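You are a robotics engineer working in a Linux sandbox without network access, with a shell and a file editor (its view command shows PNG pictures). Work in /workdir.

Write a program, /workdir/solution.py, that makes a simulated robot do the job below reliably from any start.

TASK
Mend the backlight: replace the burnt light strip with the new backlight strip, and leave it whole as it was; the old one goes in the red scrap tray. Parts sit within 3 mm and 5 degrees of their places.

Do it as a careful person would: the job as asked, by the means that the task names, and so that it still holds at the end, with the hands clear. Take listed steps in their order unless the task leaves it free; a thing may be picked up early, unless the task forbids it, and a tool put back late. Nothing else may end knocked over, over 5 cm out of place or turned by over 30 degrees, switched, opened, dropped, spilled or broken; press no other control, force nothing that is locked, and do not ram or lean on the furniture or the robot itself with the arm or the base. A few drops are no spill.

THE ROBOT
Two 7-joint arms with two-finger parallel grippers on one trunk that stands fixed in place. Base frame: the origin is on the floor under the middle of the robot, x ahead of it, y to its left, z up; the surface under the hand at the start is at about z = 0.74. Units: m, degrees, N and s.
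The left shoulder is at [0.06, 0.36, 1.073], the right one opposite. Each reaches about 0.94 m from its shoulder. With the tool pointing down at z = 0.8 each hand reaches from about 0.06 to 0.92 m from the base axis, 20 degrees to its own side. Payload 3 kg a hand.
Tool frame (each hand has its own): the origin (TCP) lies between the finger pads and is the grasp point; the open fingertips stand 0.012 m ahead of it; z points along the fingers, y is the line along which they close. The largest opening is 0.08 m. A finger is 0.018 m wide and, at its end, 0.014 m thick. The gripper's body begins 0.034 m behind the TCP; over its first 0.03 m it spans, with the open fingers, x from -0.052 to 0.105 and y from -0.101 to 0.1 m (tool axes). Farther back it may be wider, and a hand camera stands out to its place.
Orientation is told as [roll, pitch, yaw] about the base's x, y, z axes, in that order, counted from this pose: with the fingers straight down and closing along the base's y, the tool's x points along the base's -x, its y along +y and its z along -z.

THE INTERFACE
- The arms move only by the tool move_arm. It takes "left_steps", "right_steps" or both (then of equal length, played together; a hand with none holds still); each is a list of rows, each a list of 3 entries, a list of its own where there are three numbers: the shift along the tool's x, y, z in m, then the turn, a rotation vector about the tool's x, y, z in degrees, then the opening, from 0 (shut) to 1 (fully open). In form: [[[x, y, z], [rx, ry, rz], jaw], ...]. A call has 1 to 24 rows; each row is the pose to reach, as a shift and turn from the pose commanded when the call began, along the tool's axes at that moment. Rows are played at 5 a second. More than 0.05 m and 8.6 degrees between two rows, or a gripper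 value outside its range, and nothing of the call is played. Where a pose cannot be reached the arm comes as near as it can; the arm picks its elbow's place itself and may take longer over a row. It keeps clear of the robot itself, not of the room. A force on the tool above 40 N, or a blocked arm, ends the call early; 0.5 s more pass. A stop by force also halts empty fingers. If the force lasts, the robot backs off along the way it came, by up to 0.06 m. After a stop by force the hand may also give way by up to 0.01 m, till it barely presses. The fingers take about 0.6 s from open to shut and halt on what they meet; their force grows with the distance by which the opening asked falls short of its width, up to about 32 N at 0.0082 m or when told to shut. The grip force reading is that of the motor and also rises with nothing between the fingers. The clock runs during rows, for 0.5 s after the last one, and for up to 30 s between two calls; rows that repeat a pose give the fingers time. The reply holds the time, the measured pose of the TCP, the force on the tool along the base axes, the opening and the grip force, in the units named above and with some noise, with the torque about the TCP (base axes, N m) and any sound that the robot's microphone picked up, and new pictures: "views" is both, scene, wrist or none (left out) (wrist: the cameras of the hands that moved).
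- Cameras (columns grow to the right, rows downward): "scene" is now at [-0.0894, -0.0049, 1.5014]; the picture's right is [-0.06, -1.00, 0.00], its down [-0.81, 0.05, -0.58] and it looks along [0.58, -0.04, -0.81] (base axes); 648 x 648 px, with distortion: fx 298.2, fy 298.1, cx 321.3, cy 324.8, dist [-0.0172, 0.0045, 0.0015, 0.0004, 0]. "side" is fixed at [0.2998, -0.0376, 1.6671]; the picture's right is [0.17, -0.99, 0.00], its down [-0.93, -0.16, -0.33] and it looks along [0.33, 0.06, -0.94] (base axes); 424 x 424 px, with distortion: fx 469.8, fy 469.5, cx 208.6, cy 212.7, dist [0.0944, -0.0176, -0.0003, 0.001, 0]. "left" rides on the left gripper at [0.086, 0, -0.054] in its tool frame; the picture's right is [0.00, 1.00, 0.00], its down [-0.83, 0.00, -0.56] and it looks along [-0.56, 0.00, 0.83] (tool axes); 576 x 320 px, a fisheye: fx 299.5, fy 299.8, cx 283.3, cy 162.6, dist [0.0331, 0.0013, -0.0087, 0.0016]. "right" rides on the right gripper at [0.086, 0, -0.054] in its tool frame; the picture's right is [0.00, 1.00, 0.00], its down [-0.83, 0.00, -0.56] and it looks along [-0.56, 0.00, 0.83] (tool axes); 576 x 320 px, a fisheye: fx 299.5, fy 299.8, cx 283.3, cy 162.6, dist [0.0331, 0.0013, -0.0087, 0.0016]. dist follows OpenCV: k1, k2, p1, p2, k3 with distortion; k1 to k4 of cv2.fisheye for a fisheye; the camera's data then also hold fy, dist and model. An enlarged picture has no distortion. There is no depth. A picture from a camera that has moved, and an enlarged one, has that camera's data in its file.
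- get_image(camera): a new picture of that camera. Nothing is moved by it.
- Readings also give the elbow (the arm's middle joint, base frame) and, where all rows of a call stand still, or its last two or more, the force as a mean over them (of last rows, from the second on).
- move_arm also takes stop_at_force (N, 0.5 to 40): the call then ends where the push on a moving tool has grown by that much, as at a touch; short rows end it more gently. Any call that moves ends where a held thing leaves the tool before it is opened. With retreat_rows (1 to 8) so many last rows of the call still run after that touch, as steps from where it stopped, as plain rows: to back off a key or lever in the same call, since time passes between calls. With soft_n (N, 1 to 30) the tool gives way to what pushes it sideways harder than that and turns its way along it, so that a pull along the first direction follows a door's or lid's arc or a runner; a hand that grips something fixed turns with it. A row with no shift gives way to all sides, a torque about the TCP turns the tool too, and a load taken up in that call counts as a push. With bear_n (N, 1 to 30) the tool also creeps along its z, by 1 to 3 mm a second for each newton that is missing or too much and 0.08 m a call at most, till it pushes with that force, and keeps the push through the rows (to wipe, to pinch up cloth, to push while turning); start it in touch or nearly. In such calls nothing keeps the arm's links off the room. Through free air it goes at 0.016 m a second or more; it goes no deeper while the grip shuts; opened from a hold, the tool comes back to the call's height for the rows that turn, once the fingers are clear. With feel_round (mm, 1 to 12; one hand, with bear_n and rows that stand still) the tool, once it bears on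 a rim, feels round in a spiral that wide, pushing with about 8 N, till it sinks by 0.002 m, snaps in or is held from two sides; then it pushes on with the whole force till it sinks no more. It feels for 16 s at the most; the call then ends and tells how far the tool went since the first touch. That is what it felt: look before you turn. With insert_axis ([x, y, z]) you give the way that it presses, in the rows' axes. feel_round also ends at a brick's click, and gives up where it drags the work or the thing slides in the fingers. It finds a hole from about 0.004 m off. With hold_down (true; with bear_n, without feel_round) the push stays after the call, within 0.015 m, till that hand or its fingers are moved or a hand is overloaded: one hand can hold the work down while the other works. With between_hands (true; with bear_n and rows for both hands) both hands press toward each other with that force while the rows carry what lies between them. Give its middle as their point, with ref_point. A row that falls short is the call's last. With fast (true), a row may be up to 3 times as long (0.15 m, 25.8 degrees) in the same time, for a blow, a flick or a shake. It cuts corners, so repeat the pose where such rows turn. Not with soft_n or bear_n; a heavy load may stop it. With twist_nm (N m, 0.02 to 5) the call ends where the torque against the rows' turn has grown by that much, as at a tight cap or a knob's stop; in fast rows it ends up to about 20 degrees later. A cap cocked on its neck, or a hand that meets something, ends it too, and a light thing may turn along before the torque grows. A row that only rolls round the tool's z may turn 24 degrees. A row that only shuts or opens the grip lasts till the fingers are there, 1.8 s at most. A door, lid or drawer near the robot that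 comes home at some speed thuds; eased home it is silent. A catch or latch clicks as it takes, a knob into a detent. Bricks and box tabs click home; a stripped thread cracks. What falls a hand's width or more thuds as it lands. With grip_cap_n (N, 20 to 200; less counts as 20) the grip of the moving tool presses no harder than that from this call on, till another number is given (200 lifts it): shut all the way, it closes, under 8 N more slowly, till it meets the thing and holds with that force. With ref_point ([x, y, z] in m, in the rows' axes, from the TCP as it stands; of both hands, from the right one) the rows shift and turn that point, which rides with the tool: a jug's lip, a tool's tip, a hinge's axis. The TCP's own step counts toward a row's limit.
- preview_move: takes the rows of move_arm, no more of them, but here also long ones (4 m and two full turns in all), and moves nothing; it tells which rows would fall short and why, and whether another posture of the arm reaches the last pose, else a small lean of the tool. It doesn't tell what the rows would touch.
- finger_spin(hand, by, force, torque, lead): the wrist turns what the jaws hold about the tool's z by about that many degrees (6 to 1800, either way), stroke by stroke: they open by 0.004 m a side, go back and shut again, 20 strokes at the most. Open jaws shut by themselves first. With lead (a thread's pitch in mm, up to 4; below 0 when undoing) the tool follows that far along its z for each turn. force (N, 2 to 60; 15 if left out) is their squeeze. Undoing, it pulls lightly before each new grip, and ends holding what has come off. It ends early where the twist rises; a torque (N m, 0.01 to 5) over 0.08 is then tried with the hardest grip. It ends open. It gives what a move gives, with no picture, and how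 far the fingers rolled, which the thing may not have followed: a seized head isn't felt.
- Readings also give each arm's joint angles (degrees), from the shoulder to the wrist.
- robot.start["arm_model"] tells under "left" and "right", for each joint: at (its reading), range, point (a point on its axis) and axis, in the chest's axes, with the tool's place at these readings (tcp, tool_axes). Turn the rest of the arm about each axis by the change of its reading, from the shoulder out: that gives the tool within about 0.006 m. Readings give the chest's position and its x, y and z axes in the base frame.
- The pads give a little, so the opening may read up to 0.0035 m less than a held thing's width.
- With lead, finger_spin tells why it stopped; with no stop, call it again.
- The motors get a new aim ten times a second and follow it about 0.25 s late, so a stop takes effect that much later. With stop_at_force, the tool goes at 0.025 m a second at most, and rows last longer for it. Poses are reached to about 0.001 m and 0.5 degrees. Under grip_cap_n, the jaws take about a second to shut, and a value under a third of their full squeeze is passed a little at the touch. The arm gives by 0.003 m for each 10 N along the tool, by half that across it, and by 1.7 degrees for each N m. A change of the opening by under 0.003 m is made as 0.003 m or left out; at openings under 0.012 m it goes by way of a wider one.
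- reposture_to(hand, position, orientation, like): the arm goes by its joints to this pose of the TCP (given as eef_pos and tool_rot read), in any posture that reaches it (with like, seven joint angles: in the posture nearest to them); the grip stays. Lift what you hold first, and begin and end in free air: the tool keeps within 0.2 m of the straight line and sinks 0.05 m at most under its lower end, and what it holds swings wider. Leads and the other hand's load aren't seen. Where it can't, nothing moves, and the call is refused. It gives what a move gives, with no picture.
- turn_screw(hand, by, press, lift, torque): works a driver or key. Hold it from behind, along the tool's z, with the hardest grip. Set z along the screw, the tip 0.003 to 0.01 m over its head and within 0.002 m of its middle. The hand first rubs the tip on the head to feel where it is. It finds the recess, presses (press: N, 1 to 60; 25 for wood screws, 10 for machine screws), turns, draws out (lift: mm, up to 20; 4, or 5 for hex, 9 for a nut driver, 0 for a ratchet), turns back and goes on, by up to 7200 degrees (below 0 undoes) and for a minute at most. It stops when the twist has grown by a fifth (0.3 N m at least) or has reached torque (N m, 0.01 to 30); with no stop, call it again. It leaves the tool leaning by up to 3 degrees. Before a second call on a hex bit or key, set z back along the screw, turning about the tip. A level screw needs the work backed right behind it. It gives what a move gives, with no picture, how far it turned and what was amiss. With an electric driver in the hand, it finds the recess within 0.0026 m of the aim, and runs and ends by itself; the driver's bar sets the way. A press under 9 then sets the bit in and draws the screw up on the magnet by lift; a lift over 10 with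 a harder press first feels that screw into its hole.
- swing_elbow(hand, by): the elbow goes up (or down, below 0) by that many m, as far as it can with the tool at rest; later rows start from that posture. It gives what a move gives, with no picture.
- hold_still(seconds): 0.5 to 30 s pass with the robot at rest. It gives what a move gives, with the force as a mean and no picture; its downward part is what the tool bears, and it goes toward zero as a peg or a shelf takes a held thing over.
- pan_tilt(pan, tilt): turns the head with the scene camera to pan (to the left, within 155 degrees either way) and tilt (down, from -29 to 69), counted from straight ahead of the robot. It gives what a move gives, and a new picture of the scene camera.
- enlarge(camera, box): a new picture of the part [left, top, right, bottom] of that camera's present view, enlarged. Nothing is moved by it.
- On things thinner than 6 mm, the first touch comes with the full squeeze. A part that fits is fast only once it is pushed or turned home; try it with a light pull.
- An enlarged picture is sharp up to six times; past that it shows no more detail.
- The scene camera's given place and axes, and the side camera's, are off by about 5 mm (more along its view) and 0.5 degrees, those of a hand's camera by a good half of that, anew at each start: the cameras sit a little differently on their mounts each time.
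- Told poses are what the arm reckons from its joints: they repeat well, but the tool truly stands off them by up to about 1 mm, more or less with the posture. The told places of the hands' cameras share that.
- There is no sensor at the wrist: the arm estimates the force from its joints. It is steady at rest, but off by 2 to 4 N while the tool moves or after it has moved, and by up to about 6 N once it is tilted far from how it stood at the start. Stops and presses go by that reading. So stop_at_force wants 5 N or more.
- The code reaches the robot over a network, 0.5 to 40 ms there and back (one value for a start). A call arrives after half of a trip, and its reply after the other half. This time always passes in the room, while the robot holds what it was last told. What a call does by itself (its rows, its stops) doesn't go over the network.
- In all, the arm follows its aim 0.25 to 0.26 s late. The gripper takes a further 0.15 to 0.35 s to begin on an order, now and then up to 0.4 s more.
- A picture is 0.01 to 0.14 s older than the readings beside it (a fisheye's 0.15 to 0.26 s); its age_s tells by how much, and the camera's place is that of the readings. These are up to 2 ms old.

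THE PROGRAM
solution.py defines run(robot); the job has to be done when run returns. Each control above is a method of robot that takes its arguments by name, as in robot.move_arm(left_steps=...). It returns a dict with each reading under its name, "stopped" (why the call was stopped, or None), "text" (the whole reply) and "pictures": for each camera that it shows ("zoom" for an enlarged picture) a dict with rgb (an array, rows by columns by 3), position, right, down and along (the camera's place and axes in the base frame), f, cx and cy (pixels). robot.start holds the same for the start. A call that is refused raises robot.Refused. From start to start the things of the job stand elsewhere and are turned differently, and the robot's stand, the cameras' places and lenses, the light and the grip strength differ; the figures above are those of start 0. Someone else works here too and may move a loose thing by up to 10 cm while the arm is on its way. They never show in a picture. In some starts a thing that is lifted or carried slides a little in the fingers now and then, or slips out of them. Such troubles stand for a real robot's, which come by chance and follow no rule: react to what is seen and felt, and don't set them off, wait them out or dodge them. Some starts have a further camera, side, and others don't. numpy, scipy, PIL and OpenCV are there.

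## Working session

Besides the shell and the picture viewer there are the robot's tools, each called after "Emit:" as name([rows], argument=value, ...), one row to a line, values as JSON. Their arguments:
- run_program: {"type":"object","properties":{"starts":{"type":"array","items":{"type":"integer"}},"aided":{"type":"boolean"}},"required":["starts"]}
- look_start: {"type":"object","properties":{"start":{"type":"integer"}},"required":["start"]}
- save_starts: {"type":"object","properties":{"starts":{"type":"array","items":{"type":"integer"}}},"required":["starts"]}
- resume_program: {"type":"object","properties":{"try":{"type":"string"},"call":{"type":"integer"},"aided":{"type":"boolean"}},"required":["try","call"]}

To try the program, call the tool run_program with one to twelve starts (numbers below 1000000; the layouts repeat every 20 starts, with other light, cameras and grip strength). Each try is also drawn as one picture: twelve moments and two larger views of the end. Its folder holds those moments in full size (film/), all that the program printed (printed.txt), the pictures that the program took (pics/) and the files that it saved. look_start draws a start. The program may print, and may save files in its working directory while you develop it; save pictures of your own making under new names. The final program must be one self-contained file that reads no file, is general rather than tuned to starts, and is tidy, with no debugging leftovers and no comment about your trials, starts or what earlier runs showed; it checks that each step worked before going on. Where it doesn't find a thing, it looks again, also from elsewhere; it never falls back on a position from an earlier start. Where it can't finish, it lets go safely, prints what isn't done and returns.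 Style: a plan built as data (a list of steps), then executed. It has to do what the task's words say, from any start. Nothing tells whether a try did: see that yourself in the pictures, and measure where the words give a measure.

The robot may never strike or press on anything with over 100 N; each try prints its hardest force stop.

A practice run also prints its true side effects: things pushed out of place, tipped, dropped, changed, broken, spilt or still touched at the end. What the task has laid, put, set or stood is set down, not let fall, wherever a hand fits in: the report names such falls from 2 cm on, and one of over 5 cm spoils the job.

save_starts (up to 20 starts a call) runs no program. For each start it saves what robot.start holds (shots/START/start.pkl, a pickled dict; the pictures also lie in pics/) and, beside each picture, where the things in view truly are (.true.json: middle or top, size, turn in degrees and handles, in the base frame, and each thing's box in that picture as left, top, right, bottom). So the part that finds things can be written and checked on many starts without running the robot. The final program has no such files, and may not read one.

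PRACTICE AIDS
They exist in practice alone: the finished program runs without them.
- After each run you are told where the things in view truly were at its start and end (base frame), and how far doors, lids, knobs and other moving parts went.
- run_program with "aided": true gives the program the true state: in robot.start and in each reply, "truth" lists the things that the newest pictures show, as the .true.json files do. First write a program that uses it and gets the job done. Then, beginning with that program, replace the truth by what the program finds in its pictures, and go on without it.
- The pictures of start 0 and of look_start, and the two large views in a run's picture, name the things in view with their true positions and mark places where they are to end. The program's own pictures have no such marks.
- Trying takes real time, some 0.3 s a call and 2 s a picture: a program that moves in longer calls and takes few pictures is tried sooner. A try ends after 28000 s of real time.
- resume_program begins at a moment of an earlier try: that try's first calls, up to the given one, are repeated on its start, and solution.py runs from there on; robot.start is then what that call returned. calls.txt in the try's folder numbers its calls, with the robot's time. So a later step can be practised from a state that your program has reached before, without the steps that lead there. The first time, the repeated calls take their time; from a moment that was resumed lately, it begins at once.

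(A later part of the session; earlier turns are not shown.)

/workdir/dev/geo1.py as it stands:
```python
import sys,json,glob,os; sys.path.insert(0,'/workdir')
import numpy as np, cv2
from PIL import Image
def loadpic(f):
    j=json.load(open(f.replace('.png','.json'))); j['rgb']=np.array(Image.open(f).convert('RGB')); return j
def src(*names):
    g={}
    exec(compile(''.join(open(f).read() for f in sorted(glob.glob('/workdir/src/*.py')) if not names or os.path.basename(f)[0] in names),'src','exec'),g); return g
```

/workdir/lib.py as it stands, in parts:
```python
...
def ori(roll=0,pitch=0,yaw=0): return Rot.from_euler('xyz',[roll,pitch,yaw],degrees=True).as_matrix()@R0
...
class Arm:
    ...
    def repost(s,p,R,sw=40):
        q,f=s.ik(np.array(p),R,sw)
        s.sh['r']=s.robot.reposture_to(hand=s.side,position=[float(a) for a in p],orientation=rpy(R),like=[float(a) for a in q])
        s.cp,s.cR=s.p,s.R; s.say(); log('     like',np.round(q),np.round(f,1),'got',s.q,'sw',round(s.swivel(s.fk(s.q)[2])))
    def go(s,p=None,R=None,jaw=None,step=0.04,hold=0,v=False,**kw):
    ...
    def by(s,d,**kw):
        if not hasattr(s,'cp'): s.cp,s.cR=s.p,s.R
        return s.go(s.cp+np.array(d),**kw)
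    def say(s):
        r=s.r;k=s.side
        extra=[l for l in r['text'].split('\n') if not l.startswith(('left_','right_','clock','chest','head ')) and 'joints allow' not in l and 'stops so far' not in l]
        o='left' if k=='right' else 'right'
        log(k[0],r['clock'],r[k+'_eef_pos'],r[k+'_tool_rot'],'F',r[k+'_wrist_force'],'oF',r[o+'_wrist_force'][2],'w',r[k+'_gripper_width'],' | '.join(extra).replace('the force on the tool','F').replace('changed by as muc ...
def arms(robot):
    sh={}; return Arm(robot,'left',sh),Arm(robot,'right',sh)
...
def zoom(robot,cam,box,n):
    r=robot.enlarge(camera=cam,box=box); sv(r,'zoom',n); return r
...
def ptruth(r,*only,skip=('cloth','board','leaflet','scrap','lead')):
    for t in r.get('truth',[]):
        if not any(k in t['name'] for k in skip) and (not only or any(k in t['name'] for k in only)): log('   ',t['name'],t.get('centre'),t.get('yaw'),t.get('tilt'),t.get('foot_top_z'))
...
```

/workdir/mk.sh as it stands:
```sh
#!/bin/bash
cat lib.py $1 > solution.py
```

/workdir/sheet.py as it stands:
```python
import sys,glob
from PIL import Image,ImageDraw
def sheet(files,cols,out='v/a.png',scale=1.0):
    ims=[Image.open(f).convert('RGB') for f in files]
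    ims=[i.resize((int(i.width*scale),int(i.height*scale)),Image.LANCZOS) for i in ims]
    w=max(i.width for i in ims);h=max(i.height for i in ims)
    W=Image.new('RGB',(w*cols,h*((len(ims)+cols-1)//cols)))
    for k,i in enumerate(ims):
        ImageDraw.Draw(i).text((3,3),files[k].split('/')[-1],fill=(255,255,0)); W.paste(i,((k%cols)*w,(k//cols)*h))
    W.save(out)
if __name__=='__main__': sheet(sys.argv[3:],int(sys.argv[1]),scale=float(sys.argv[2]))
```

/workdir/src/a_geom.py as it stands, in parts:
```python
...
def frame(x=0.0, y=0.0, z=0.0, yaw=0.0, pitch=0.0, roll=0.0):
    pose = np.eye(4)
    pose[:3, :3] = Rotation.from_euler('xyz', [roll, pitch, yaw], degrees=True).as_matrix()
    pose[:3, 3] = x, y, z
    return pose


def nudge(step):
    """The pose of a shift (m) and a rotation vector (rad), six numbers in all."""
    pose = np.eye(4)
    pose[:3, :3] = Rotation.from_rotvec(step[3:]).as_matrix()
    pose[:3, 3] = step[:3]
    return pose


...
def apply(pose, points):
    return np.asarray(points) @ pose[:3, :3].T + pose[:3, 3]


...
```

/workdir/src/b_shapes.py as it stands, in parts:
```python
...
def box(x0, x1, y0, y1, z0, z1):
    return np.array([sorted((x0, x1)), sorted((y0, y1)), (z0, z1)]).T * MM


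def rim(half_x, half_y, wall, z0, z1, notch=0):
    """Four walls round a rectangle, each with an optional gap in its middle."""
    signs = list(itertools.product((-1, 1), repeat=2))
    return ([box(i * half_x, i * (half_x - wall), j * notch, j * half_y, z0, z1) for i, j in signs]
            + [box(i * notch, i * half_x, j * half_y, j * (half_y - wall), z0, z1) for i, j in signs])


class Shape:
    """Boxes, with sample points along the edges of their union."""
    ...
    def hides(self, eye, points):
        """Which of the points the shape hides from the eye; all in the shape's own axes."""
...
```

```bash
cd /workdir; cat > src/c_view.py <<'E'


# ---------------------------------------------------------------- pictures

class View:
    """A picture and its camera. fix is the camera's true pose in the axes of its told one."""

    def __init__(self, picture, fix=np.eye(4)):
        self.rgb = picture['rgb'].astype(np.float32)
        self.told = np.eye(4)
        axes = np.array([picture['right'], picture['down'], picture['along']]).T
        self.told[:3, :3] = Rotation.from_matrix(axes).as_matrix()
        self.told[:3, 3] = picture['position']
        self.pose = self.told @ fix
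        self.focal = np.array([picture['f'], picture.get('fy', picture['f'])])
        self.centre = np.array([picture['cx'], picture['cy']])
        self.model, self.dist = picture.get('model'), picture.get('dist')

    @property
    def eye(self):
        return self.pose[:3, 3]

    def project(self, points):
        """Pixels of points in the base frame; far outside the picture for what is behind the lens."""
        local = apply(inv(self.pose), points)
        flat = local[..., :2] / np.maximum(local[..., 2:], 1e-4)
        radius = np.maximum(norm(flat, axis=-1, keepdims=True), 1e-9)
        if self.model == 'fisheye':
            angle = np.arctan(radius)
            flat = flat * angle * np.polyval([*self.dist[::-1], 1], angle ** 2) / radius
        elif self.model:
            k1, k2, p1, p2, k3 = self.dist
            x, y, r2 = flat[..., :1], flat[..., 1:], np.minimum(radius ** 2, 4)
            flat = flat * np.polyval([k3, k2, k1, 1], r2) + np.concatenate(
                [2 * p1 * x * y + p2 * (r2 + 2 * x * x), p1 * (r2 + 2 * y * y) + 2 * p2 * x * y], -1)
        return np.where(local[..., 2:] > 0.005, flat * self.focal + self.centre, -1e4)

    def shows(self, pixels, margin=0):
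        limit = np.array(self.rgb.shape[1::-1]) - 1 - margin
        return ((pixels >= margin) & (pixels <= limit)).all(-1)


def sample(image, pixels):
    """The image's values at an array of rows by columns of pixel places."""
    return cv2.remap(image, pixels.astype(np.float32), None, cv2.INTER_CUBIC, borderMode=cv2.BORDER_REPLICATE)
E
cat >> dev/geo1.py <<'E'
def rect(G,v,org,ex,ey,w,h,res=0.0001,tick=0.001,gain=1.0):
    """plane picture: origin org, axes ex (right), ey (down)"""
    a=np.arange(int(w/res))*res; b=np.arange(int(h/res))*res
    P=np.array(org)+a[None,:,None]*np.array(ex)+b[:,None,None]*np.array(ey)
    uv=v.project(P); im=G['sample'](v.rgb,uv); im[~v.shows(uv)]=0
    im=np.clip(255*(np.clip(im,0,255)/255*gain)**0.8,0,255).astype(np.uint8).copy()
    for k in range(int(w/tick)+1):
        x=int(round(k*tick/res)); cv2.line(im,(x,0),(x,14 if k%5==0 else 6),(255,255,0))
        if k%5==0: cv2.putText(im,str(round(k*tick*1000)),(x+2,26),0,0.4,(255,255,0))
    for k in range(int(h/tick)+1):
        y=int(round(k*tick/res)); cv2.line(im,(0,y),(14 if k%5==0 else 6,y),(255,255,0))
        if k%5==0: cv2.putText(im,str(round(k*tick*1000)),(16,y+4),0,0.4,(255,255,0))
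    return im
def save(ims,cols,f='/workdir/v/a.png'):
    w=max(i.shape[1] for i in ims);h=max(i.shape[0] for i in ims)
    W=np.zeros((h*((len(ims)+cols-1)//cols),w*cols,3),np.uint8)
    for k,i in enumerate(ims): W[(k//cols)*h:(k//cols)*h+i.shape[0],(k%cols)*w:(k%cols)*w+i.shape[1]]=i
    Image.fromarray(W).save(f)
E
cat > e13.py <<'E'
def run(robot):
    L,R=arms(robot); P=np.array([.497,-.04,0])
    def pic(A,*boxes):
        robot.hold_still(seconds=1); robot.get_image(camera=A.side)
        for b in boxes: robot.enlarge(camera=A.side,box=b)
    L.go([0.4,0.45,1.0])
    for A,o in ((R,1),(L,-1)):
        A.go(P+[0,0,0.9])
        for x,y,z,yaw in [(0,0,.9,0),(-.04,0,.86,0),(0,-.04,.9,45),(0,-.08,.88,90),(0,.08,.88,-90),(0,0,.93,-45),(0,0,.84,0)]:
            A.go(P+[x,y*o,z],ori(0,0,yaw*o),jaw=1); pic(A)
        A.go(P+[0,0,.8],jaw=0,hold=3); A.by([0,0,-0.02],step=0.003,stop_at_force=6); A.say(); A.by([0,0,0.05])
        if A is R:
            for c in ([-.09,-.15],[.09,-.15]):
                A.go(P+[c[0]+.06,c[1],0.83],ori(0,0,0),jaw=1); pic(A,[220,0,350,130])
            A.go(P+[-.09-.03,-.15,0.80],ori(0,0,0),jaw=1); pic(A,[220,180,350,310])
        A.go([A.cp[0],A.cp[1],0.9]); A.go([0.4,-0.45*o,1.0],ori())
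E
./mk.sh e13.py
```

```text
(no output)
```

Emit:
run_program(starts=[6])

```text
start 6: the program ran to its end; ended at 82 s after 67 calls; force stops 0; side effects: none; picture: runs/017_start6/film.png
truly, at the start (base frame, m): new backlight strip middle [0.467, 0.185, 0.763], turned 0.0 degrees; framed diffuser middle [0.497, -0.04, 0.782], turned -90.0 degrees; long rim bar middle [0.406, -0.04, 0.786], turned -90.0 degrees; long rim bar middle [0.588, -0.04, 0.786], turned -90.0 degrees; short rim bar middle [0.497, 0.111, 0.786], turned -90.0 degrees; short rim bar middle [0.497, -0.191, 0.786], turned -90.0 degrees; backlight scrap top [0.467, 0.295, 0.752], turned -90.0 degrees; red scrap tray middle [0.467, 0.295, 0.759], turned -90.0 degrees; leaflet middle [0.791, -0.083, 0.873], turned -86.0 degrees; backlight pan middle [0.497, -0.04, 0.768], turned -90.0 degrees; repair board middle [0.467, -0.07, 0.749], turned -90.0 degrees; yellow cloth middle [0.67, 0.534, 0.76], its own corners [[0.577, 0.604, 0.741], [0.612, 0.502, 0.741], [0.732, 0.439, 0.741], [0.663, 0.62, 0.758]], 22% lying open
truly, at the end (base frame, m): new backlight strip middle [0.467, 0.185, 0.763], turned 0.0 degrees; framed diffuser middle [0.497, -0.04, 0.782], turned -90.0 degrees; long rim bar middle [0.405, -0.04, 0.786], turned -90.0 degrees; long rim bar middle [0.588, -0.04, 0.786], turned -90.0 degrees; short rim bar middle [0.497, 0.111, 0.786], turned -90.0 degrees; short rim bar middle [0.496, -0.191, 0.786], turned -90.0 degrees; backlight scrap top [0.467, 0.295, 0.752], turned -90.0 degrees; red scrap tray middle [0.467, 0.295, 0.759], turned -90.0 degrees; white lead plug middle [0.596, -0.593, 0.752], turned 0.0 degrees; grey lead plug middle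 [0.584, -0.653, 0.752], turned -2.0 degrees; yellow cloth middle [0.67, 0.534, 0.76], its own corners [[0.577, 0.604, 0.741], [0.612, 0.502, 0.741], [0.732, 0.439, 0.741], [0.663, 0.62, 0.758]], 22% lying open; blue lead plug middle [0.554, -0.708, 0.752], turned -4.0 degrees; white lead middle [0.69, -0.593, 0.751]; grey lead middle [0.69, -0.653, 0.751]; lead board middle [0.69, -0.648, 0.744], turned -90.0 degrees
```

```bash
cd /workdir; cat runs/017_start6/log.txt; ls runs/017_start6/pics/*.png | wc -l; python sheet.py 4 0.7 $(ls runs/017_start6/pics/*.png | grep -v 000_ | grep -v zoom)
```

```text
r 31.4 [0.4974, -0.0399, 0.7896] [0.1, 0.0, 0.1] F [-0.6, -0.4, -1.6] oF 0.3 w 0.0 stopped in row 6 (right hand): F touch
r 31.4 [0.4974, -0.0399, 0.7896] [0.1, 0.0, 0.1] F [-0.6, -0.4, -1.6] oF 0.3 w 0.0 stopped in row 6 (right hand): F touch
l 76.7 [0.4979, -0.0404, 0.7894] [-0.1, 0.0, 0.2] F [0.0, -0.9, 1.2] oF -3.3 w 0.0 stopped in row 6 (left hand): F touch
l 76.7 [0.4979, -0.0404, 0.7894] [-0.1, 0.0, 0.2] F [0.0, -0.9, 1.2] oF -3.3 w 0.0 stopped in row 6 (left hand): F touch
24
```

View /workdir/v/a.png

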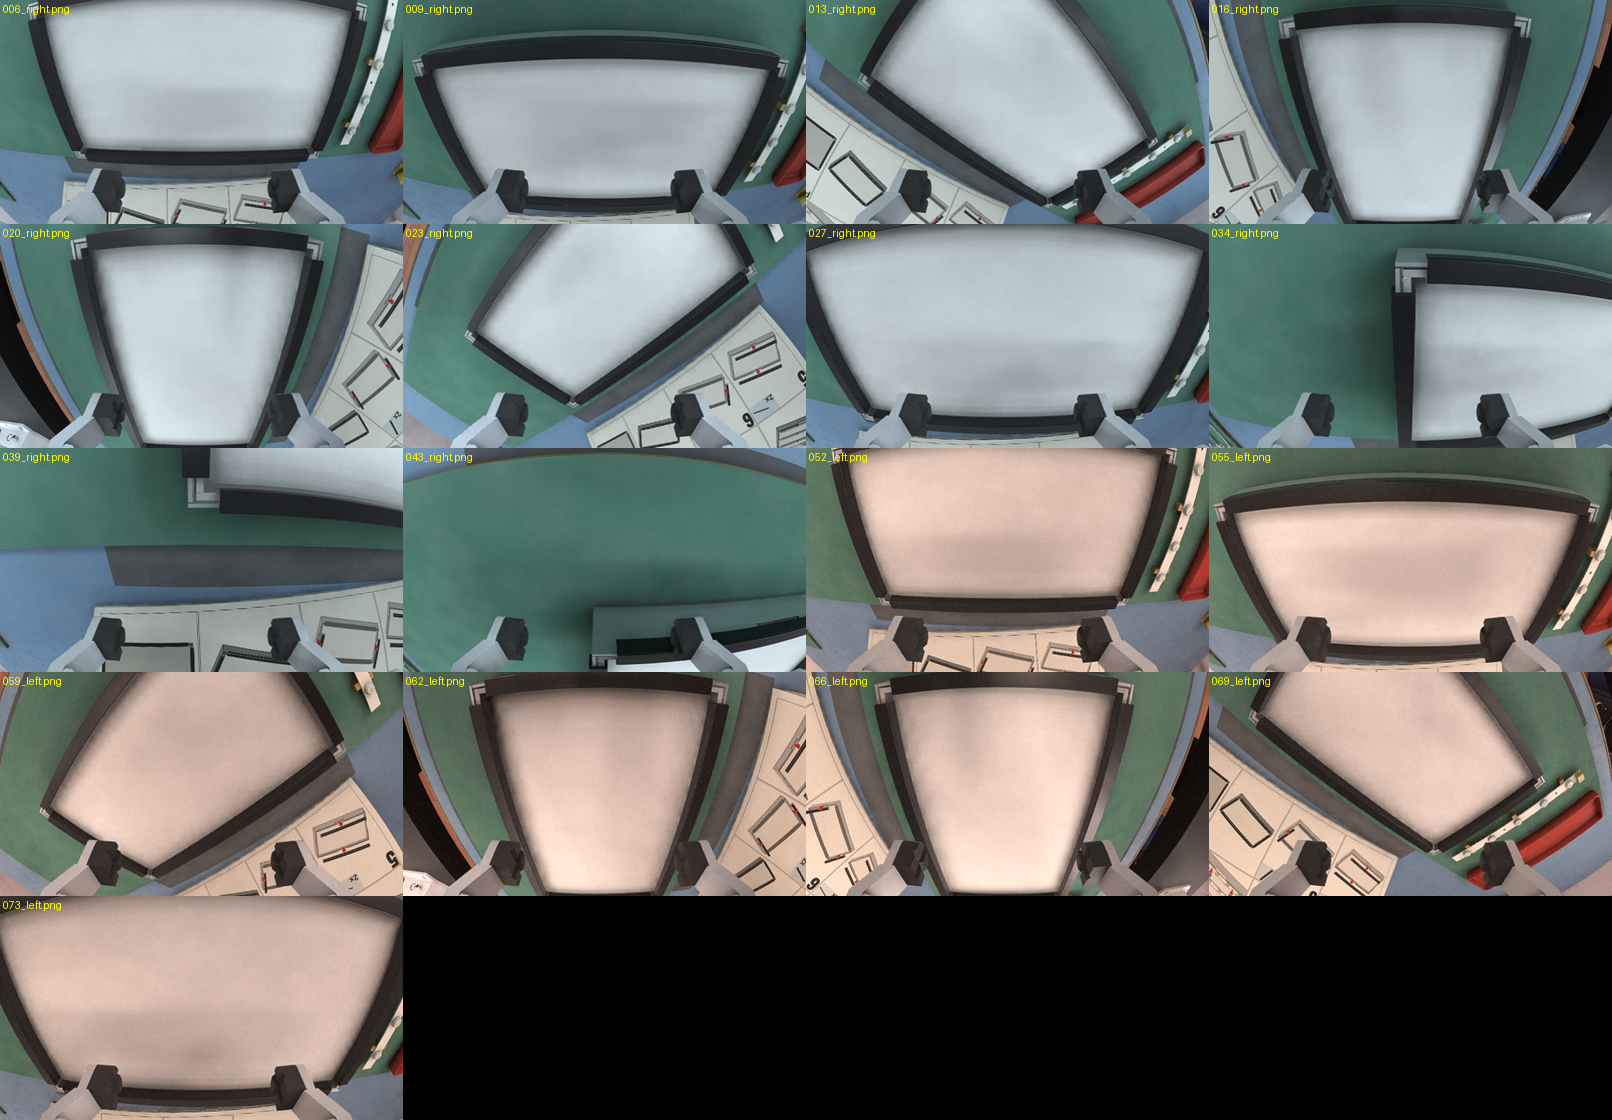

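```bash
cd /workdir; ls runs/017_start6/pics/*zoom.png; cat > dev/t1.py <<'E'
from geo1 import *
G=src(); V=G['View']
d='/workdir/runs/017_start6/pics/'
z=sorted(glob.glob(d+'*zoom.png'))
ims=[]
v=V(loadpic(z[0])); print(v.eye); ims.append(rect(G,v,[.497-.105,-.04-.165,.789],[0,1,0],[1,0,0],.035,.035,res=0.00005,gain=1.5))
v=V(loadpic(z[1])); print(v.eye); ims.append(rect(G,v,[.497+.07,-.04-.165,.789],[0,1,0],[1,0,0],.035,.035,res=0.00005,gain=1.5))
v=V(loadpic(z[2])); print(v.eye); ims.append(np.array(Image.open(z[2]).convert('RGB')))
v=V(loadpic('/workdir/runs/007_start6/pics/097_zoom.png')); print(v.eye); ims.append(rect(G,v,[.39,-.08,.789],[1,0,0],[0,1,0],.035,.07,res=0.0001,gain=1.3))
save(ims,2)
E
cd dev; python t1.py
```

```text
runs/017_start6/pics/035_zoom.png
runs/017_start6/pics/040_zoom.png
runs/017_start6/pics/044_zoom.png
[ 0.3814 -0.1893  0.8845]
[ 0.5609 -0.1901  0.8842]
[ 0.2909 -0.1894  0.8544]
[ 0.4064 -0.1303  0.8464]
```

View /workdir/v/a.png

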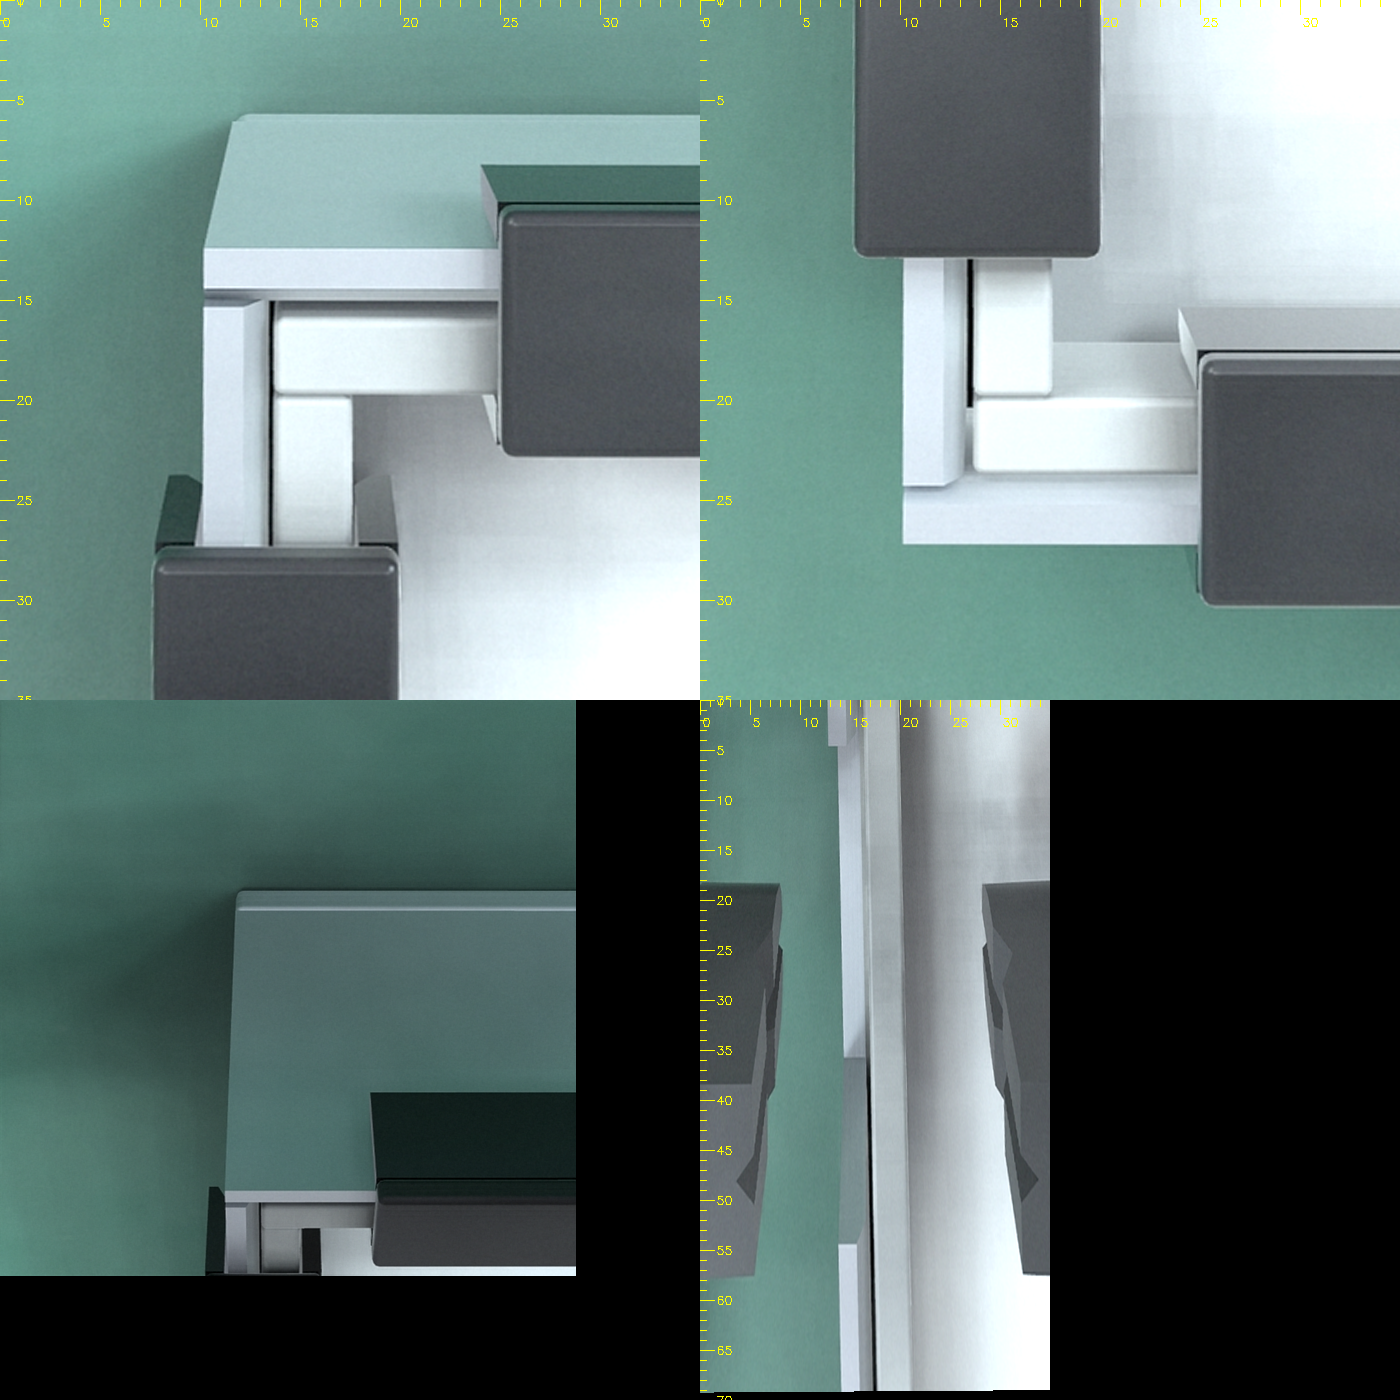

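```bash
cd /workdir
cat >> src/b_shapes.py <<'E'


PAN = Shape([box(-95, 95, -155, 155, 0, 4)] + rim(95, 155, 3, 0, 29) + rim(95, 155, 2.3, 29, 41, notch=20))
DIFFUSER = Shape([box(-91.5, 91.5, -151.5, 151.5, 0, 2)] + rim(91.5, 151.5, 4, 0, 14))
LONG_BAR = Shape([box(-5.9, 5.9, -139.9, 139.9, 0, 11.9)])
SHORT_BAR = Shape([box(-5.9, 5.9, -79.9, 79.9, 0, 11.9)])
E
cat > src/d_fit.py <<'E'


# ---------------------------------------------------------------- fitting shapes to pictures

@dataclass
class Marks:
    """Points of a thing, and how far along a direction in the picture each was seen."""
    view: View
    points: np.ndarray
    normals: np.ndarray
    places: np.ndarray
    weights: np.ndarray

    def misses(self, pose):
        """By how many pixels the points miss their places if the thing has this pose."""
        return np.sum(self.view.project(apply(pose, self.points)) * self.normals, 1) - self.places


def visible(view, points, blockers):
    seen = view.shows(view.project(points), 3)
    for shape, pose in blockers:
        back = inv(pose)
        seen[seen] = ~shape.hides(apply(back, view.eye), apply(back, points[seen]))
    return seen


def edge_profiles(view, points, ways, pose, blockers, reach):
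    """For each edge point in sight, the picture's contrast across the edge, at half-pixel steps."""
    seen = visible(view, apply(pose, points), blockers)
    points, ways = points[seen], ways[seen]
    runs = view.project(apply(pose, points[:, None] + ways[:, None] * np.linspace(-2.4, 2.4, 5)[:, None] * MM))
    along = runs[:, -1] - runs[:, 0]
    clear = norm(along, axis=1) > 2
    points, runs, along = points[clear], runs[clear], along[clear]
    normals = along[:, ::-1] * [1, -1] / norm(along, axis=1, keepdims=True)
    offsets = np.arange(-reach - 0.5, reach + 0.6, 0.5)
    marks = Marks(view, points, normals, np.sum(runs[:, 2] * normals, 1), np.ones(len(points)))
    if not len(points):
        return marks, np.zeros((0, len(offsets) - 2))
    pixels = runs[:, :, None] + offsets[:, None] * normals[:, None, None]
    colours = sample(view.rgb, pixels.reshape(-1, len(offsets), 2)).reshape(len(points), 5, -1, 3).mean(1)
    contrast = norm(colours[:, 2:] - colours[:, :-2], axis=2)
    return marks, contrast * view.shows(pixels[:, 2, 1:-1])


def edge_marks(view, points, ways, pose, blockers, reach=2):
    """Match each edge point in sight with the nearest clear edge of the picture."""
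    marks, contrast = edge_profiles(view, points, ways, pose, blockers, reach + 0.5)
    left, mid, right = contrast[:, :-2], contrast[:, 1:-1], contrast[:, 2:]
    offsets = np.arange(-reach, reach + 0.1, 0.5)
    merit = np.where((mid > left) & (mid >= right), mid, 0) * np.exp(-(offsets / reach) ** 2)
    best = np.arange(len(mid)), merit.argmax(1)
    bend = np.minimum(left[best] - 2 * mid[best] + right[best], -1e-6)
    found = merit[best] > 0
    marks.places = marks.places + found * (offsets[best[1]] + 0.25 * (left[best] - right[best]) / bend)
    marks.weights = found * np.clip((mid[best] - 4) / 30, 0, 1) ** 0.5
    return marks


def best_shift(view, points, ways, pose, blockers, shift, turn):
    """The level shift and turn of the pose, within these bounds, that lays the most edges on contrast."""
    reach = 24
    marks, contrast = edge_profiles(view, points, ways, pose, blockers, reach)
    merit = np.pad(contrast / (contrast + 25), ((0, 0), (1, 1)))
    middle = marks.points.mean(0) if len(merit) else np.zeros(3)
    about = lambda step: frame(*middle) @ frame(step[0], step[1], yaw=step[2]) @ frame(*-middle)
    rates = np.array([marks.misses(pose @ about(step)) / max(step) for step in np.diag([0.1 * MM, 0.1 * MM, 0.1])])
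    shifts = np.arange(-shift, shift + 1e-6, 0.33 * MM)
    steps = np.array(list(itertools.product(shifts, shifts, np.arange(-turn, turn + 1e-6, 0.25))))
    rows = np.arange(len(merit))
    scores = [merit[rows, np.clip(np.rint(2 * (part @ rates + reach) + 1), 0, 4 * reach + 2).astype(int)].sum(1)
              for part in np.array_split(steps, 1 + len(steps) // 4000)]
    return pose @ about(steps[np.argmax(np.concatenate(scores))])


def robust(misses):
    """Misses in pixels, scaled to their usual size and with the wild ones held down."""
    return np.sign(misses) * np.sqrt(np.log1p((misses / 0.5) ** 2))
E
cat > dev/t2.py <<'E'
from geo1 import *
import time
G=src(); globals().update(G)
d='/workdir/runs/017_start6/pics/'
FING=Shape([box(-14,14,-70,70,-60,13)])
bars=[(LONG_BAR,frame(s*.09125,0,.032)) for s in (-1,1)]+[(SHORT_BAR,frame(0,s*.15125,.032,90)) for s in (-1,1)]
pts=np.vstack([apply(p,s.points) for s,p in bars]); ways=np.vstack([s.ways@p[:3,:3].T for s,p in bars])
allp=bars+[(PAN,np.eye(4)),(DIFFUSER,frame(z=.027))]
MOUNT=np.eye(4); MOUNT[:3,:3]=np.array([[0,1,0],[-.8272,0,-.5619],[-.5619,0,.8272]]).T; MOUNT[:3,3]=.086,0,-.054
def calib(files,zs=0.0003,show=False):
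    vs=[View(loadpic(f)) for f in files]
    P0=frame(.497,-.04,.748); x=np.zeros(12)
    for it in range(4):
        P=P0@nudge(x[6:]); M=[]
        for v in vs:
            v.pose=v.told@nudge(x[:6]); bl=[(s,P@p) for s,p in allp]+[(FING,v.pose@inv(MOUNT))]
            Q=best_shift(v,pts,ways,P,bl,.005,1) if it==0 else P
            if it==0: bl=[(s,Q@p) for s,p in allp]+[(FING,v.pose@inv(MOUNT))]
            M.append(edge_marks(v,pts,ways,Q,bl,3 if it<2 else 2))
        def res(x):
            o=[]
            for m in M:
                m.view.pose=m.view.told@nudge(x[:6]); o.append(robust(m.misses(P0@nudge(x[6:])))*m.weights*0.3)
            return np.r_[np.concatenate(o),x/np.array([.003]*3+[.3*DEG]*3+[.01,.01,zs,.05*DEG,.05*DEG,3*DEG])]
        x=least_squares(res,x,x_scale=1e-3).x
    P=P0@nudge(x[6:]); t=(MOUNT@nudge(x[:6]))@inv(MOUNT)
    print('fix',np.round(x[:3]*1e3,2),np.round(x[3:6]/DEG,2),'at tcp',np.round(t[:3,3]*1e3,2),'pan',np.round(x[6:9]*1e3,2),np.round(x[9:]/DEG,2),'med',[round(float(np.median(np.abs(m.misses(P)[m.weights>.5]))),2) for m in M])
    if show:
        ims=[]
        for m in M:
            im=cv2.resize(m.view.rgb.astype(np.uint8),None,fx=1.4,fy=1.4); uv=m.view.project(apply(P,m.points)); e=m.misses(P)
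            for p,n,ee,w in zip(uv,m.normals,e,m.weights):
                a=(p+.5)*1.4-.5; b=a-n*ee*14
                cv2.line(im,tuple(np.rint(a).astype(int)),tuple(np.rint(b).astype(int)),(255,0,0) if w>.7 else (255,255,0) if w>0 else (0,0,255))
            ims.append(im)
        save(ims,2)
    return x
if __name__=='__main__':
  for side in ('left','right'):
    fs=[f for f in sorted(glob.glob(d+f'*{side}.png')) if '000_' not in f][:7]
    t=time.time(); calib(fs[:6],show=True); print(time.time()-t)
    for idx in ([0,3,4],[1,3,4],[0,3],[1,3],[1,2,3],[2,5],[1],[3]): print(idx,end=' '); calib([fs[i] for i in idx])
E
cd dev; python t2.py
```

```text
fix [0.99 0.31 1.78] [-0.34  0.1  -0.1 ] at tcp [-1.58  1.23  0.78] pan [-0.28  0.94  0.01] [ 0.01  0.01 -0.03] med [0.19, 0.29, 0.35, 0.41, 0.28, 0.16]
3.3954906463623047
[0, 3, 4] fix [1.32 0.25 1.77] [-0.35  0.03 -0.13] at tcp [-1.53  1.45  0.79] pan [-0.27  0.87  0.01] [ 0.    0.   -0.07] med [0.2, 0.29, 0.3]
[1, 3, 4] fix [1.23 0.53 1.89] [-0.22  0.05 -0.05] at tcp [-1.71  1.35  0.93] pan [-0.27  0.87  0.01] [ 0.   -0.01 -0.11] med [0.33, 0.25, 0.3]
[0, 3] fix [1.   0.81 1.84] [-0.2   0.01 -0.01] at tcp [-1.89  1.02  0.77] pan [-0.7   0.67  0.01] [ 0.01  0.   -0.18] med [0.16, 0.32]
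[1, 3] fix [0.95 0.48 1.8 ] [-0.22  0.08  0.03] at tcp [-1.62  1.06  0.88] pan [-0.4   0.92  0.01] [ 0.    0.   -0.15] med [0.34, 0.27]
[1, 2, 3] fix [ 0.59 -0.03  1.76] [-0.42  0.15  0.02] at tcp [-1.36  0.82  0.84] pan [-0.48  0.93  0.01] [ 0.    0.01 -0.11] med [0.31, 0.36, 0.28]
[2, 5] fix [1.55 1.07 1.92] [-0.2   0.02 -0.03] at tcp [-2.15  1.6   0.69] pan [-0.26  1.21  0.01] [ 0.    0.   -0.13] med [0.34, 0.2]
[1] fix [ 0.03 -0.47  0.95] [-0.18  0.03  0.02] at tcp [-0.32  0.06  0.78] pan [-1.72 -0.29  0.01] [-0.    0.01 -0.14] med [0.35]
[3] fix [ 0.14 -0.48  1.09] [-0.08 -0.   -0.01] at tcp [-0.3   0.15  1.05] pan [-1.63  2.47  0.01] [ 0.  -0.  -0.2] med [0.26]
fix [ 1.43 -0.48 -3.8 ] [-0.11  0.18 -0.05] at tcp [ 2.43  1.75 -3.04] pan [ 0.16  1.05 -0.03] [ 0.01  0.01 -0.02] med [0.16, 0.3, 0.51, 0.36, 0.34, 0.15]
2.8606016635894775
[0, 3, 4] fix [ 1.38 -0.2  -3.71] [-0.    0.19 -0.05] at tcp [ 2.24  1.72 -2.96] pan [ 0.14  0.96 -0.03] [0.   0.01 0.  ] med [0.16, 0.39, 0.34]
[1, 3, 4] fix [ 1.93 -0.43 -3.67] [-0.08  0.07 -0.08] at tcp [ 2.34  2.1  -2.91] pan [ 0.13  0.95 -0.03] [ 0.01  0.01 -0.04] med [0.23, 0.41, 0.32]
[0, 3] fix [0.6  0.24 0.48] [0.05 0.07 0.02] at tcp [-0.42  0.69  0.34] pan [-0.7   2.75  0.  ] [-0.    0.   -0.04] med [0.09, 0.39]
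[1, 3] fix [-0.63 -0.54  0.08] [ 0.02 -0.05 -0.01] at tcp [ 0.42 -0.7   0.4 ] pan [1.08 1.98 0.  ] [ 0.    0.   -0.12] med [0.16, 0.45]
[1, 2, 3] fix [ 0.88 -0.21 -3.66] [-0.11  0.25  0.03] at tcp [ 2.13  1.27 -3.07] pan [ 0.45  1.2  -0.03] [-0.01  0.01 -0.09] med [0.24, 0.48, 0.39]
[2, 5] fix [ 0.86 -0.35 -3.78] [-0.11  0.25  0.15] at tcp [ 2.31  1.16 -3.09] pan [ 0.26  1.32 -0.03] [-0.01 -0.   -0.27] med [0.44, 0.17]
[1] fix [-0.23 -0.33  0.26] [-0.03 -0.01 -0.  ] at tcp [ 0.11 -0.24  0.36] pan [1.47 2.57 0.  ] [-0.    0.   -0.11] med [0.15]
[3] fix [-0.1  -1.79  2.36] [ 0.08 -0.05 -0.03] at tcp [ 0.23 -0.16  3.08] pan [-1.01  1.7   0.03] [-0.    0.   -0.12] med [0.21]
```

View /workdir/v/a.png

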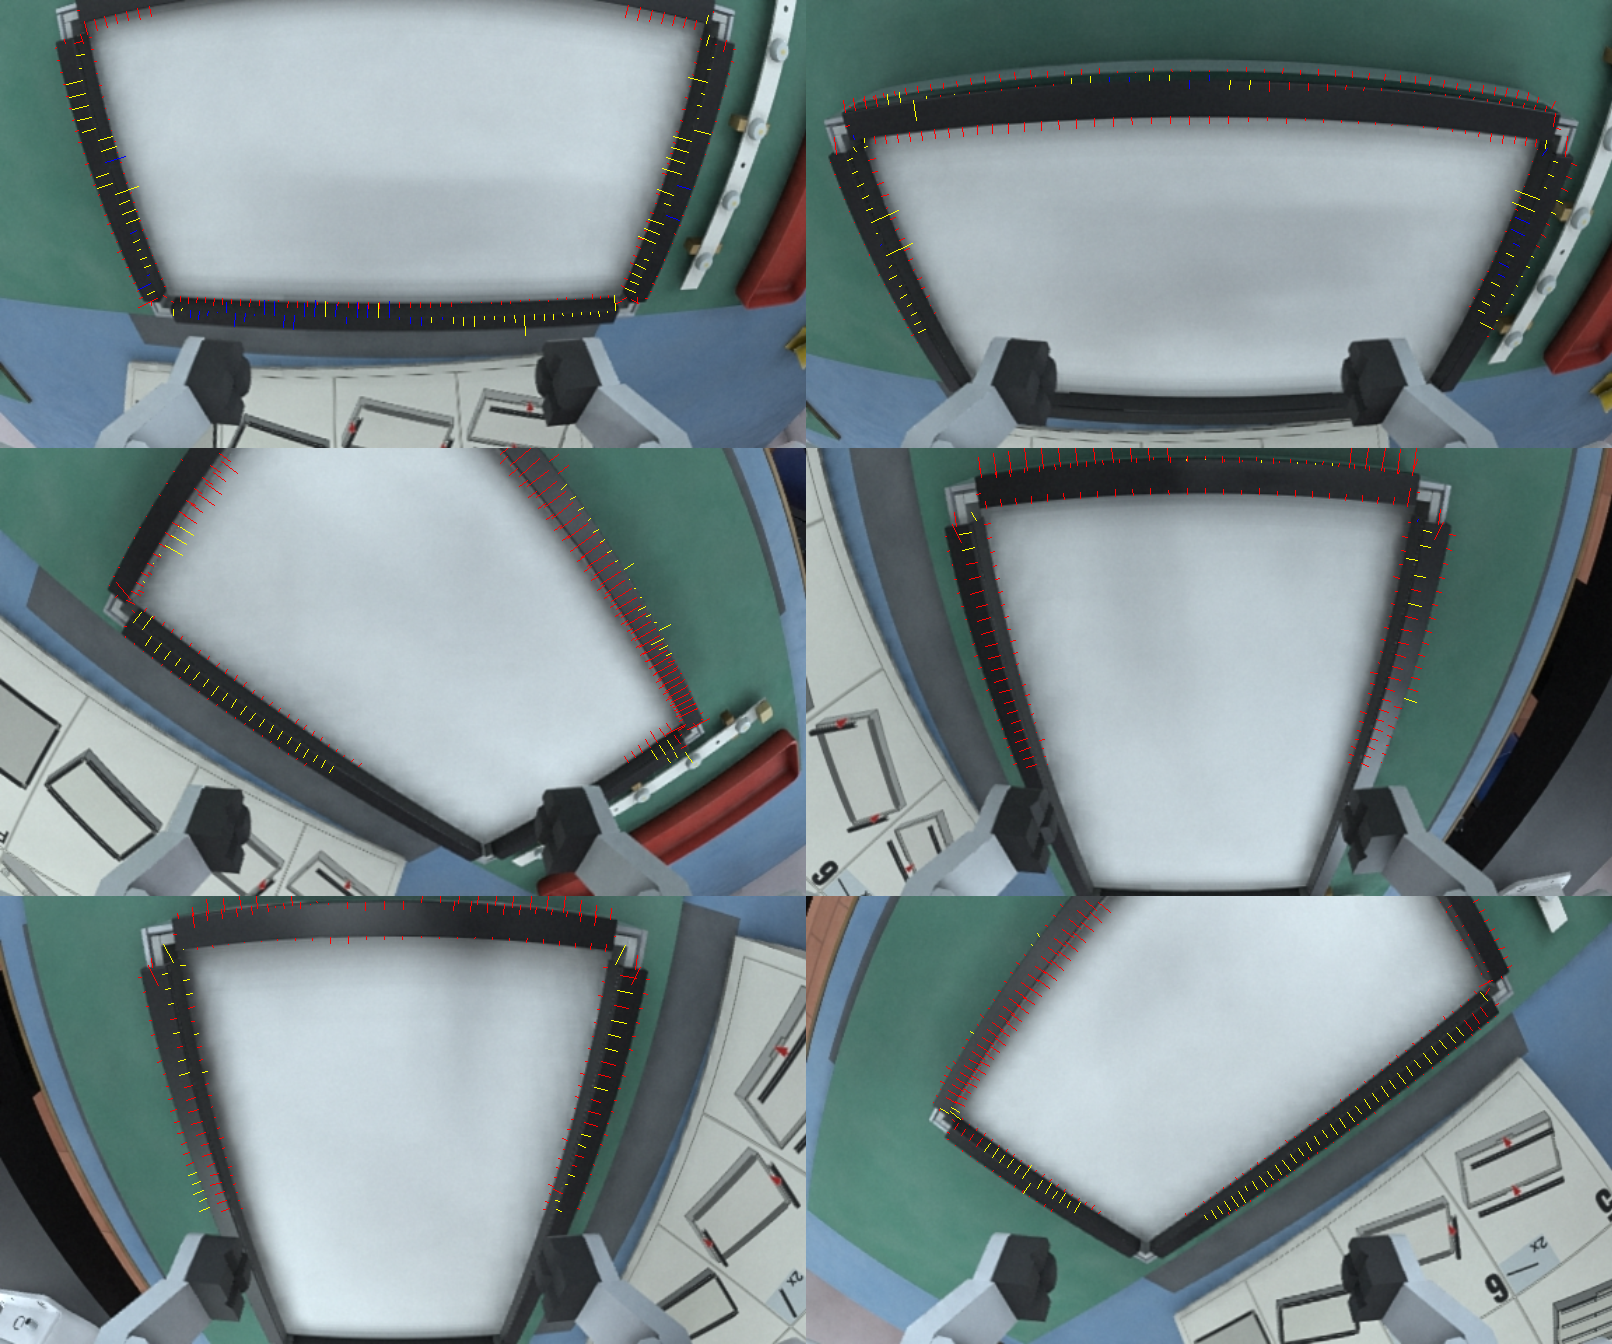

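```bash
cd /workdir/dev; cat > t3.py <<'E'
from t2 import *
import t2
for gam in (1.0,2.2):
 for side,x0 in (('left',[.99,.31,1.78,-.34,.1,-.1]),('right',[1.43,-.48,-3.8,-.11,.18,-.05])):
  fs=[f for f in sorted(glob.glob(d+f'*{side}.png')) if '000_' not in f][:7]
  for f in fs:
    v=View(loadpic(f),nudge(np.array(x0)*np.r_[[MM]*3,[DEG]*3])); v.rgb=(255*(v.rgb/255)**gam*(1 if gam==1 else 2)).astype(np.float32)
    P0=frame(.497,-.039,.748); x=np.zeros(7)
    for it in range(3):
        P=P0@nudge(x[:6]); bl=[(s,P@p) for s,p in allp]+[(FING,v.pose@inv(MOUNT))]
        m=edge_marks(v,pts,ways,P,bl,2.5)
        inner=(np.abs(m.points[:,0])<.086)&(np.abs(m.points[:,1])<.146)
        # sign of normal toward pan centre
        c=v.project(apply(P,m.points*[.9,.9,1]))-v.project(apply(P,m.points)); sg=np.sign((c*m.normals).sum(1))
        w=m.weights*inner*(m.weights>.99)
        x=least_squares(lambda x:np.r_[robust(m.misses(P0@nudge(x[:6]))+x[6]*sg*0)*w,x/np.array([.01]*3+[1*DEG]*3+[1])],x,x_scale=1e-3).x
    P=P0@nudge(x[:6]); e=m.misses(P)[w>0]
    print(gam,f[-14:],np.round(x[:3]*1e3,2),np.round(x[3:6]/DEG,2),'n',len(e),'med',round(float(np.median(np.abs(e))),3),'rms',round(float(e.std()),3))
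E
python t3.py
```

```text
1.0 s/052_left.png [-0.39 -0.31 -0.28] [ 0.21 -0.06  0.07] n 106 med 0.097 rms 0.22
1.0 s/055_left.png [ 0.14  0.57 -0.11] [-0.27 -0.17 -0.09] n 77 med 0.132 rms 0.167
1.0 s/059_left.png [-0.12  0.15 -0.43] [-0.17  0.07 -0.12] n 95 med 0.08 rms 0.915
1.0 s/062_left.png [-0.27 -0.37  0.07] [-0.1  -0.28 -0.02] n 61 med 0.054 rms 0.227
1.0 s/066_left.png [-0.34  0.04  0.43] [ 0.12 -0.46 -0.16] n 88 med 0.212 rms 0.423
1.0 s/069_left.png [-0.05 -0.14 -0.28] [0.16 0.12 0.04] n 125 med 0.078 rms 0.773
1.0 s/073_left.png [-0.04 -0.16 -0.37] [ 0.02 -0.1   0.02] n 76 med 0.067 rms 0.128
1.0 /006_right.png [ 0.6   0.21 -0.2 ] [-0.15  0.04 -0.03] n 116 med 0.065 rms 0.122
1.0 /009_right.png [ 0.49  1.03 -0.15] [-0.39 -0.04 -0.09] n 74 med 0.066 rms 0.134
1.0 /013_right.png [ 0.38  0.26 -0.77] [-0.   -0.03  0.05] n 113 med 0.12 rms 0.967
1.0 /016_right.png [-0.07 -0.31 -0.12] [-0.12 -1.15 -0.2 ] n 77 med 0.085 rms 0.251
1.0 /020_right.png [-0.09  0.36  0.07] [ 0.28 -0.19  0.12] n 58 med 0.091 rms 0.166
1.0 /023_right.png [ 0.53  0.48 -0.35] [-0.22  0.45 -0.16] n 118 med 0.105 rms 0.654
1.0 /027_right.png [ 0.55  0.56 -0.54] [-0.16  0.02 -0.01] n 70 med 0.05 rms 0.111
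2.2 s/052_left.png [-0.46 -0.21 -0.51] [0.15 0.01 0.12] n 103 med 0.088 rms 0.244
2.2 s/055_left.png [ 0.33  0.16 -0.3 ] [-0.1  -0.17 -0.04] n 66 med 0.109 rms 0.151
2.2 s/059_left.png [-0.53  4.17  0.77] [-0.13  1.3  -0.11] n 87 med 0.108 rms 0.877
2.2 s/062_left.png [-0.27 -0.39 -0.24] [-0.05 -0.18 -0.04] n 44 med 0.053 rms 0.179
2.2 s/066_left.png [-0.61 -0.25 -0.06] [-0.3  -1.34 -0.29] n 73 med 0.082 rms 0.325
2.2 s/069_left.png [-0.06 -0.26 -0.62] [0.17 0.22 0.08] n 121 med 0.093 rms 0.745
2.2 s/073_left.png [-0.03 -0.14 -0.51] [ 0.01 -0.09  0.02] n 58 med 0.078 rms 0.133
2.2 /006_right.png [ 0.46  0.23 -0.49] [-0.15  0.23 -0.03] n 112 med 0.101 rms 0.233
2.2 /009_right.png [ 0.59  0.95 -0.32] [-0.36  0.02 -0.1 ] n 70 med 0.091 rms 0.149
2.2 /013_right.png [ 0.4   0.36 -1.17] [-0.04 -0.02  0.05] n 116 med 0.122 rms 0.952
2.2 /016_right.png [-0.28 -0.38 -0.11] [-0.25 -1.03 -0.21] n 63 med 0.078 rms 0.214
2.2 /020_right.png [-0.25  0.26  0.13] [ 0.25 -0.03  0.08] n 56 med 0.068 rms 0.15
2.2 /023_right.png [ 0.47  0.55 -0.66] [-0.2   0.55 -0.17] n 119 med 0.12 rms 0.634
2.2 /027_right.png [ 0.56  0.6  -0.67] [-0.17  0.05 -0.01] n 68 med 0.051 rms 0.116
```

```bash
cd /workdir; cat > e14.py <<'E'
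def run(robot):
    L,R=arms(robot); P=np.array([.4977,-.046,0])
    def pic(A,*boxes):
        robot.hold_still(seconds=0.7); r=robot.get_image(camera=A.side)
        for b in boxes: robot.enlarge(camera=A.side,box=b)
        return r
    ptruth(robot.get_image(camera='scene'))
    for A in (L,R): A.go([A.p[0],A.p[1],0.9]); A.repost([0.45,A.out*0.4,0.95],ori())
    # bars off
    for x,y,z,yaw in [(0,-.151,.83,0),(0,-.13,.83,0),(0,-.09,.85,0),(-.07,-.05,.83,90),(.07,-.05,.83,90),(0,-.08,.86,90),(-.135,-.05,.8,90),(-.089,0,.82,90)]:
        R.go(P+[x,y,z],ori(0,0,yaw-.6),jaw=.36); pic(R)
    R.go(P+[-.0895,0,.7906],step=.01); R.go(jaw=0,hold=2); pic(R); R.by([0,0,.025],step=.005); pic(R)
    L.repost(P+[0,.2,.87],ori(0,0,-90)); pic(L); L.repost([0.45,0.4,0.95],ori())
    R.go(P+[-.055,-.36,.82],step=.02); pic(R); R.by([0,0,-.04]); R.by([0,0,-.03],step=.003,stop_at_force=5); R.go(jaw=.36,hold=2); R.by([0,0,.04]); pic(R)
    R.go(P+[0,-.42,.87]); pic(R)
    for x,y,z,yaw in [(0,-.06,.86,90),(0,-.026,.81,90),(-.089,0,.83,90)]:
        R.go(P+[x,y,z],ori(0,0,yaw-.6),jaw=.36); pic(R)
    R.repost([0.45,-0.4,0.95],ori()); robot.enlarge(camera='scene',box=[170,170,500,420])
    L.repost(P+[0,.08,.86],ori(0,0,-90))
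    for x,y,z,yaw in [(0,.08,.86,-90),(0,.078,.81,-90),(0,.026,.81,-90),(.055,.078,.80,-90),(-.06,.225,.86,0),(-.056,.225,.80,0),(-.08,.335,.87,0)]:
        L.go(P+[x,y,z],ori(0,0,yaw),jaw=.36); pic(L)
E
./mk.sh e14.py
```

```text
(no output)
```

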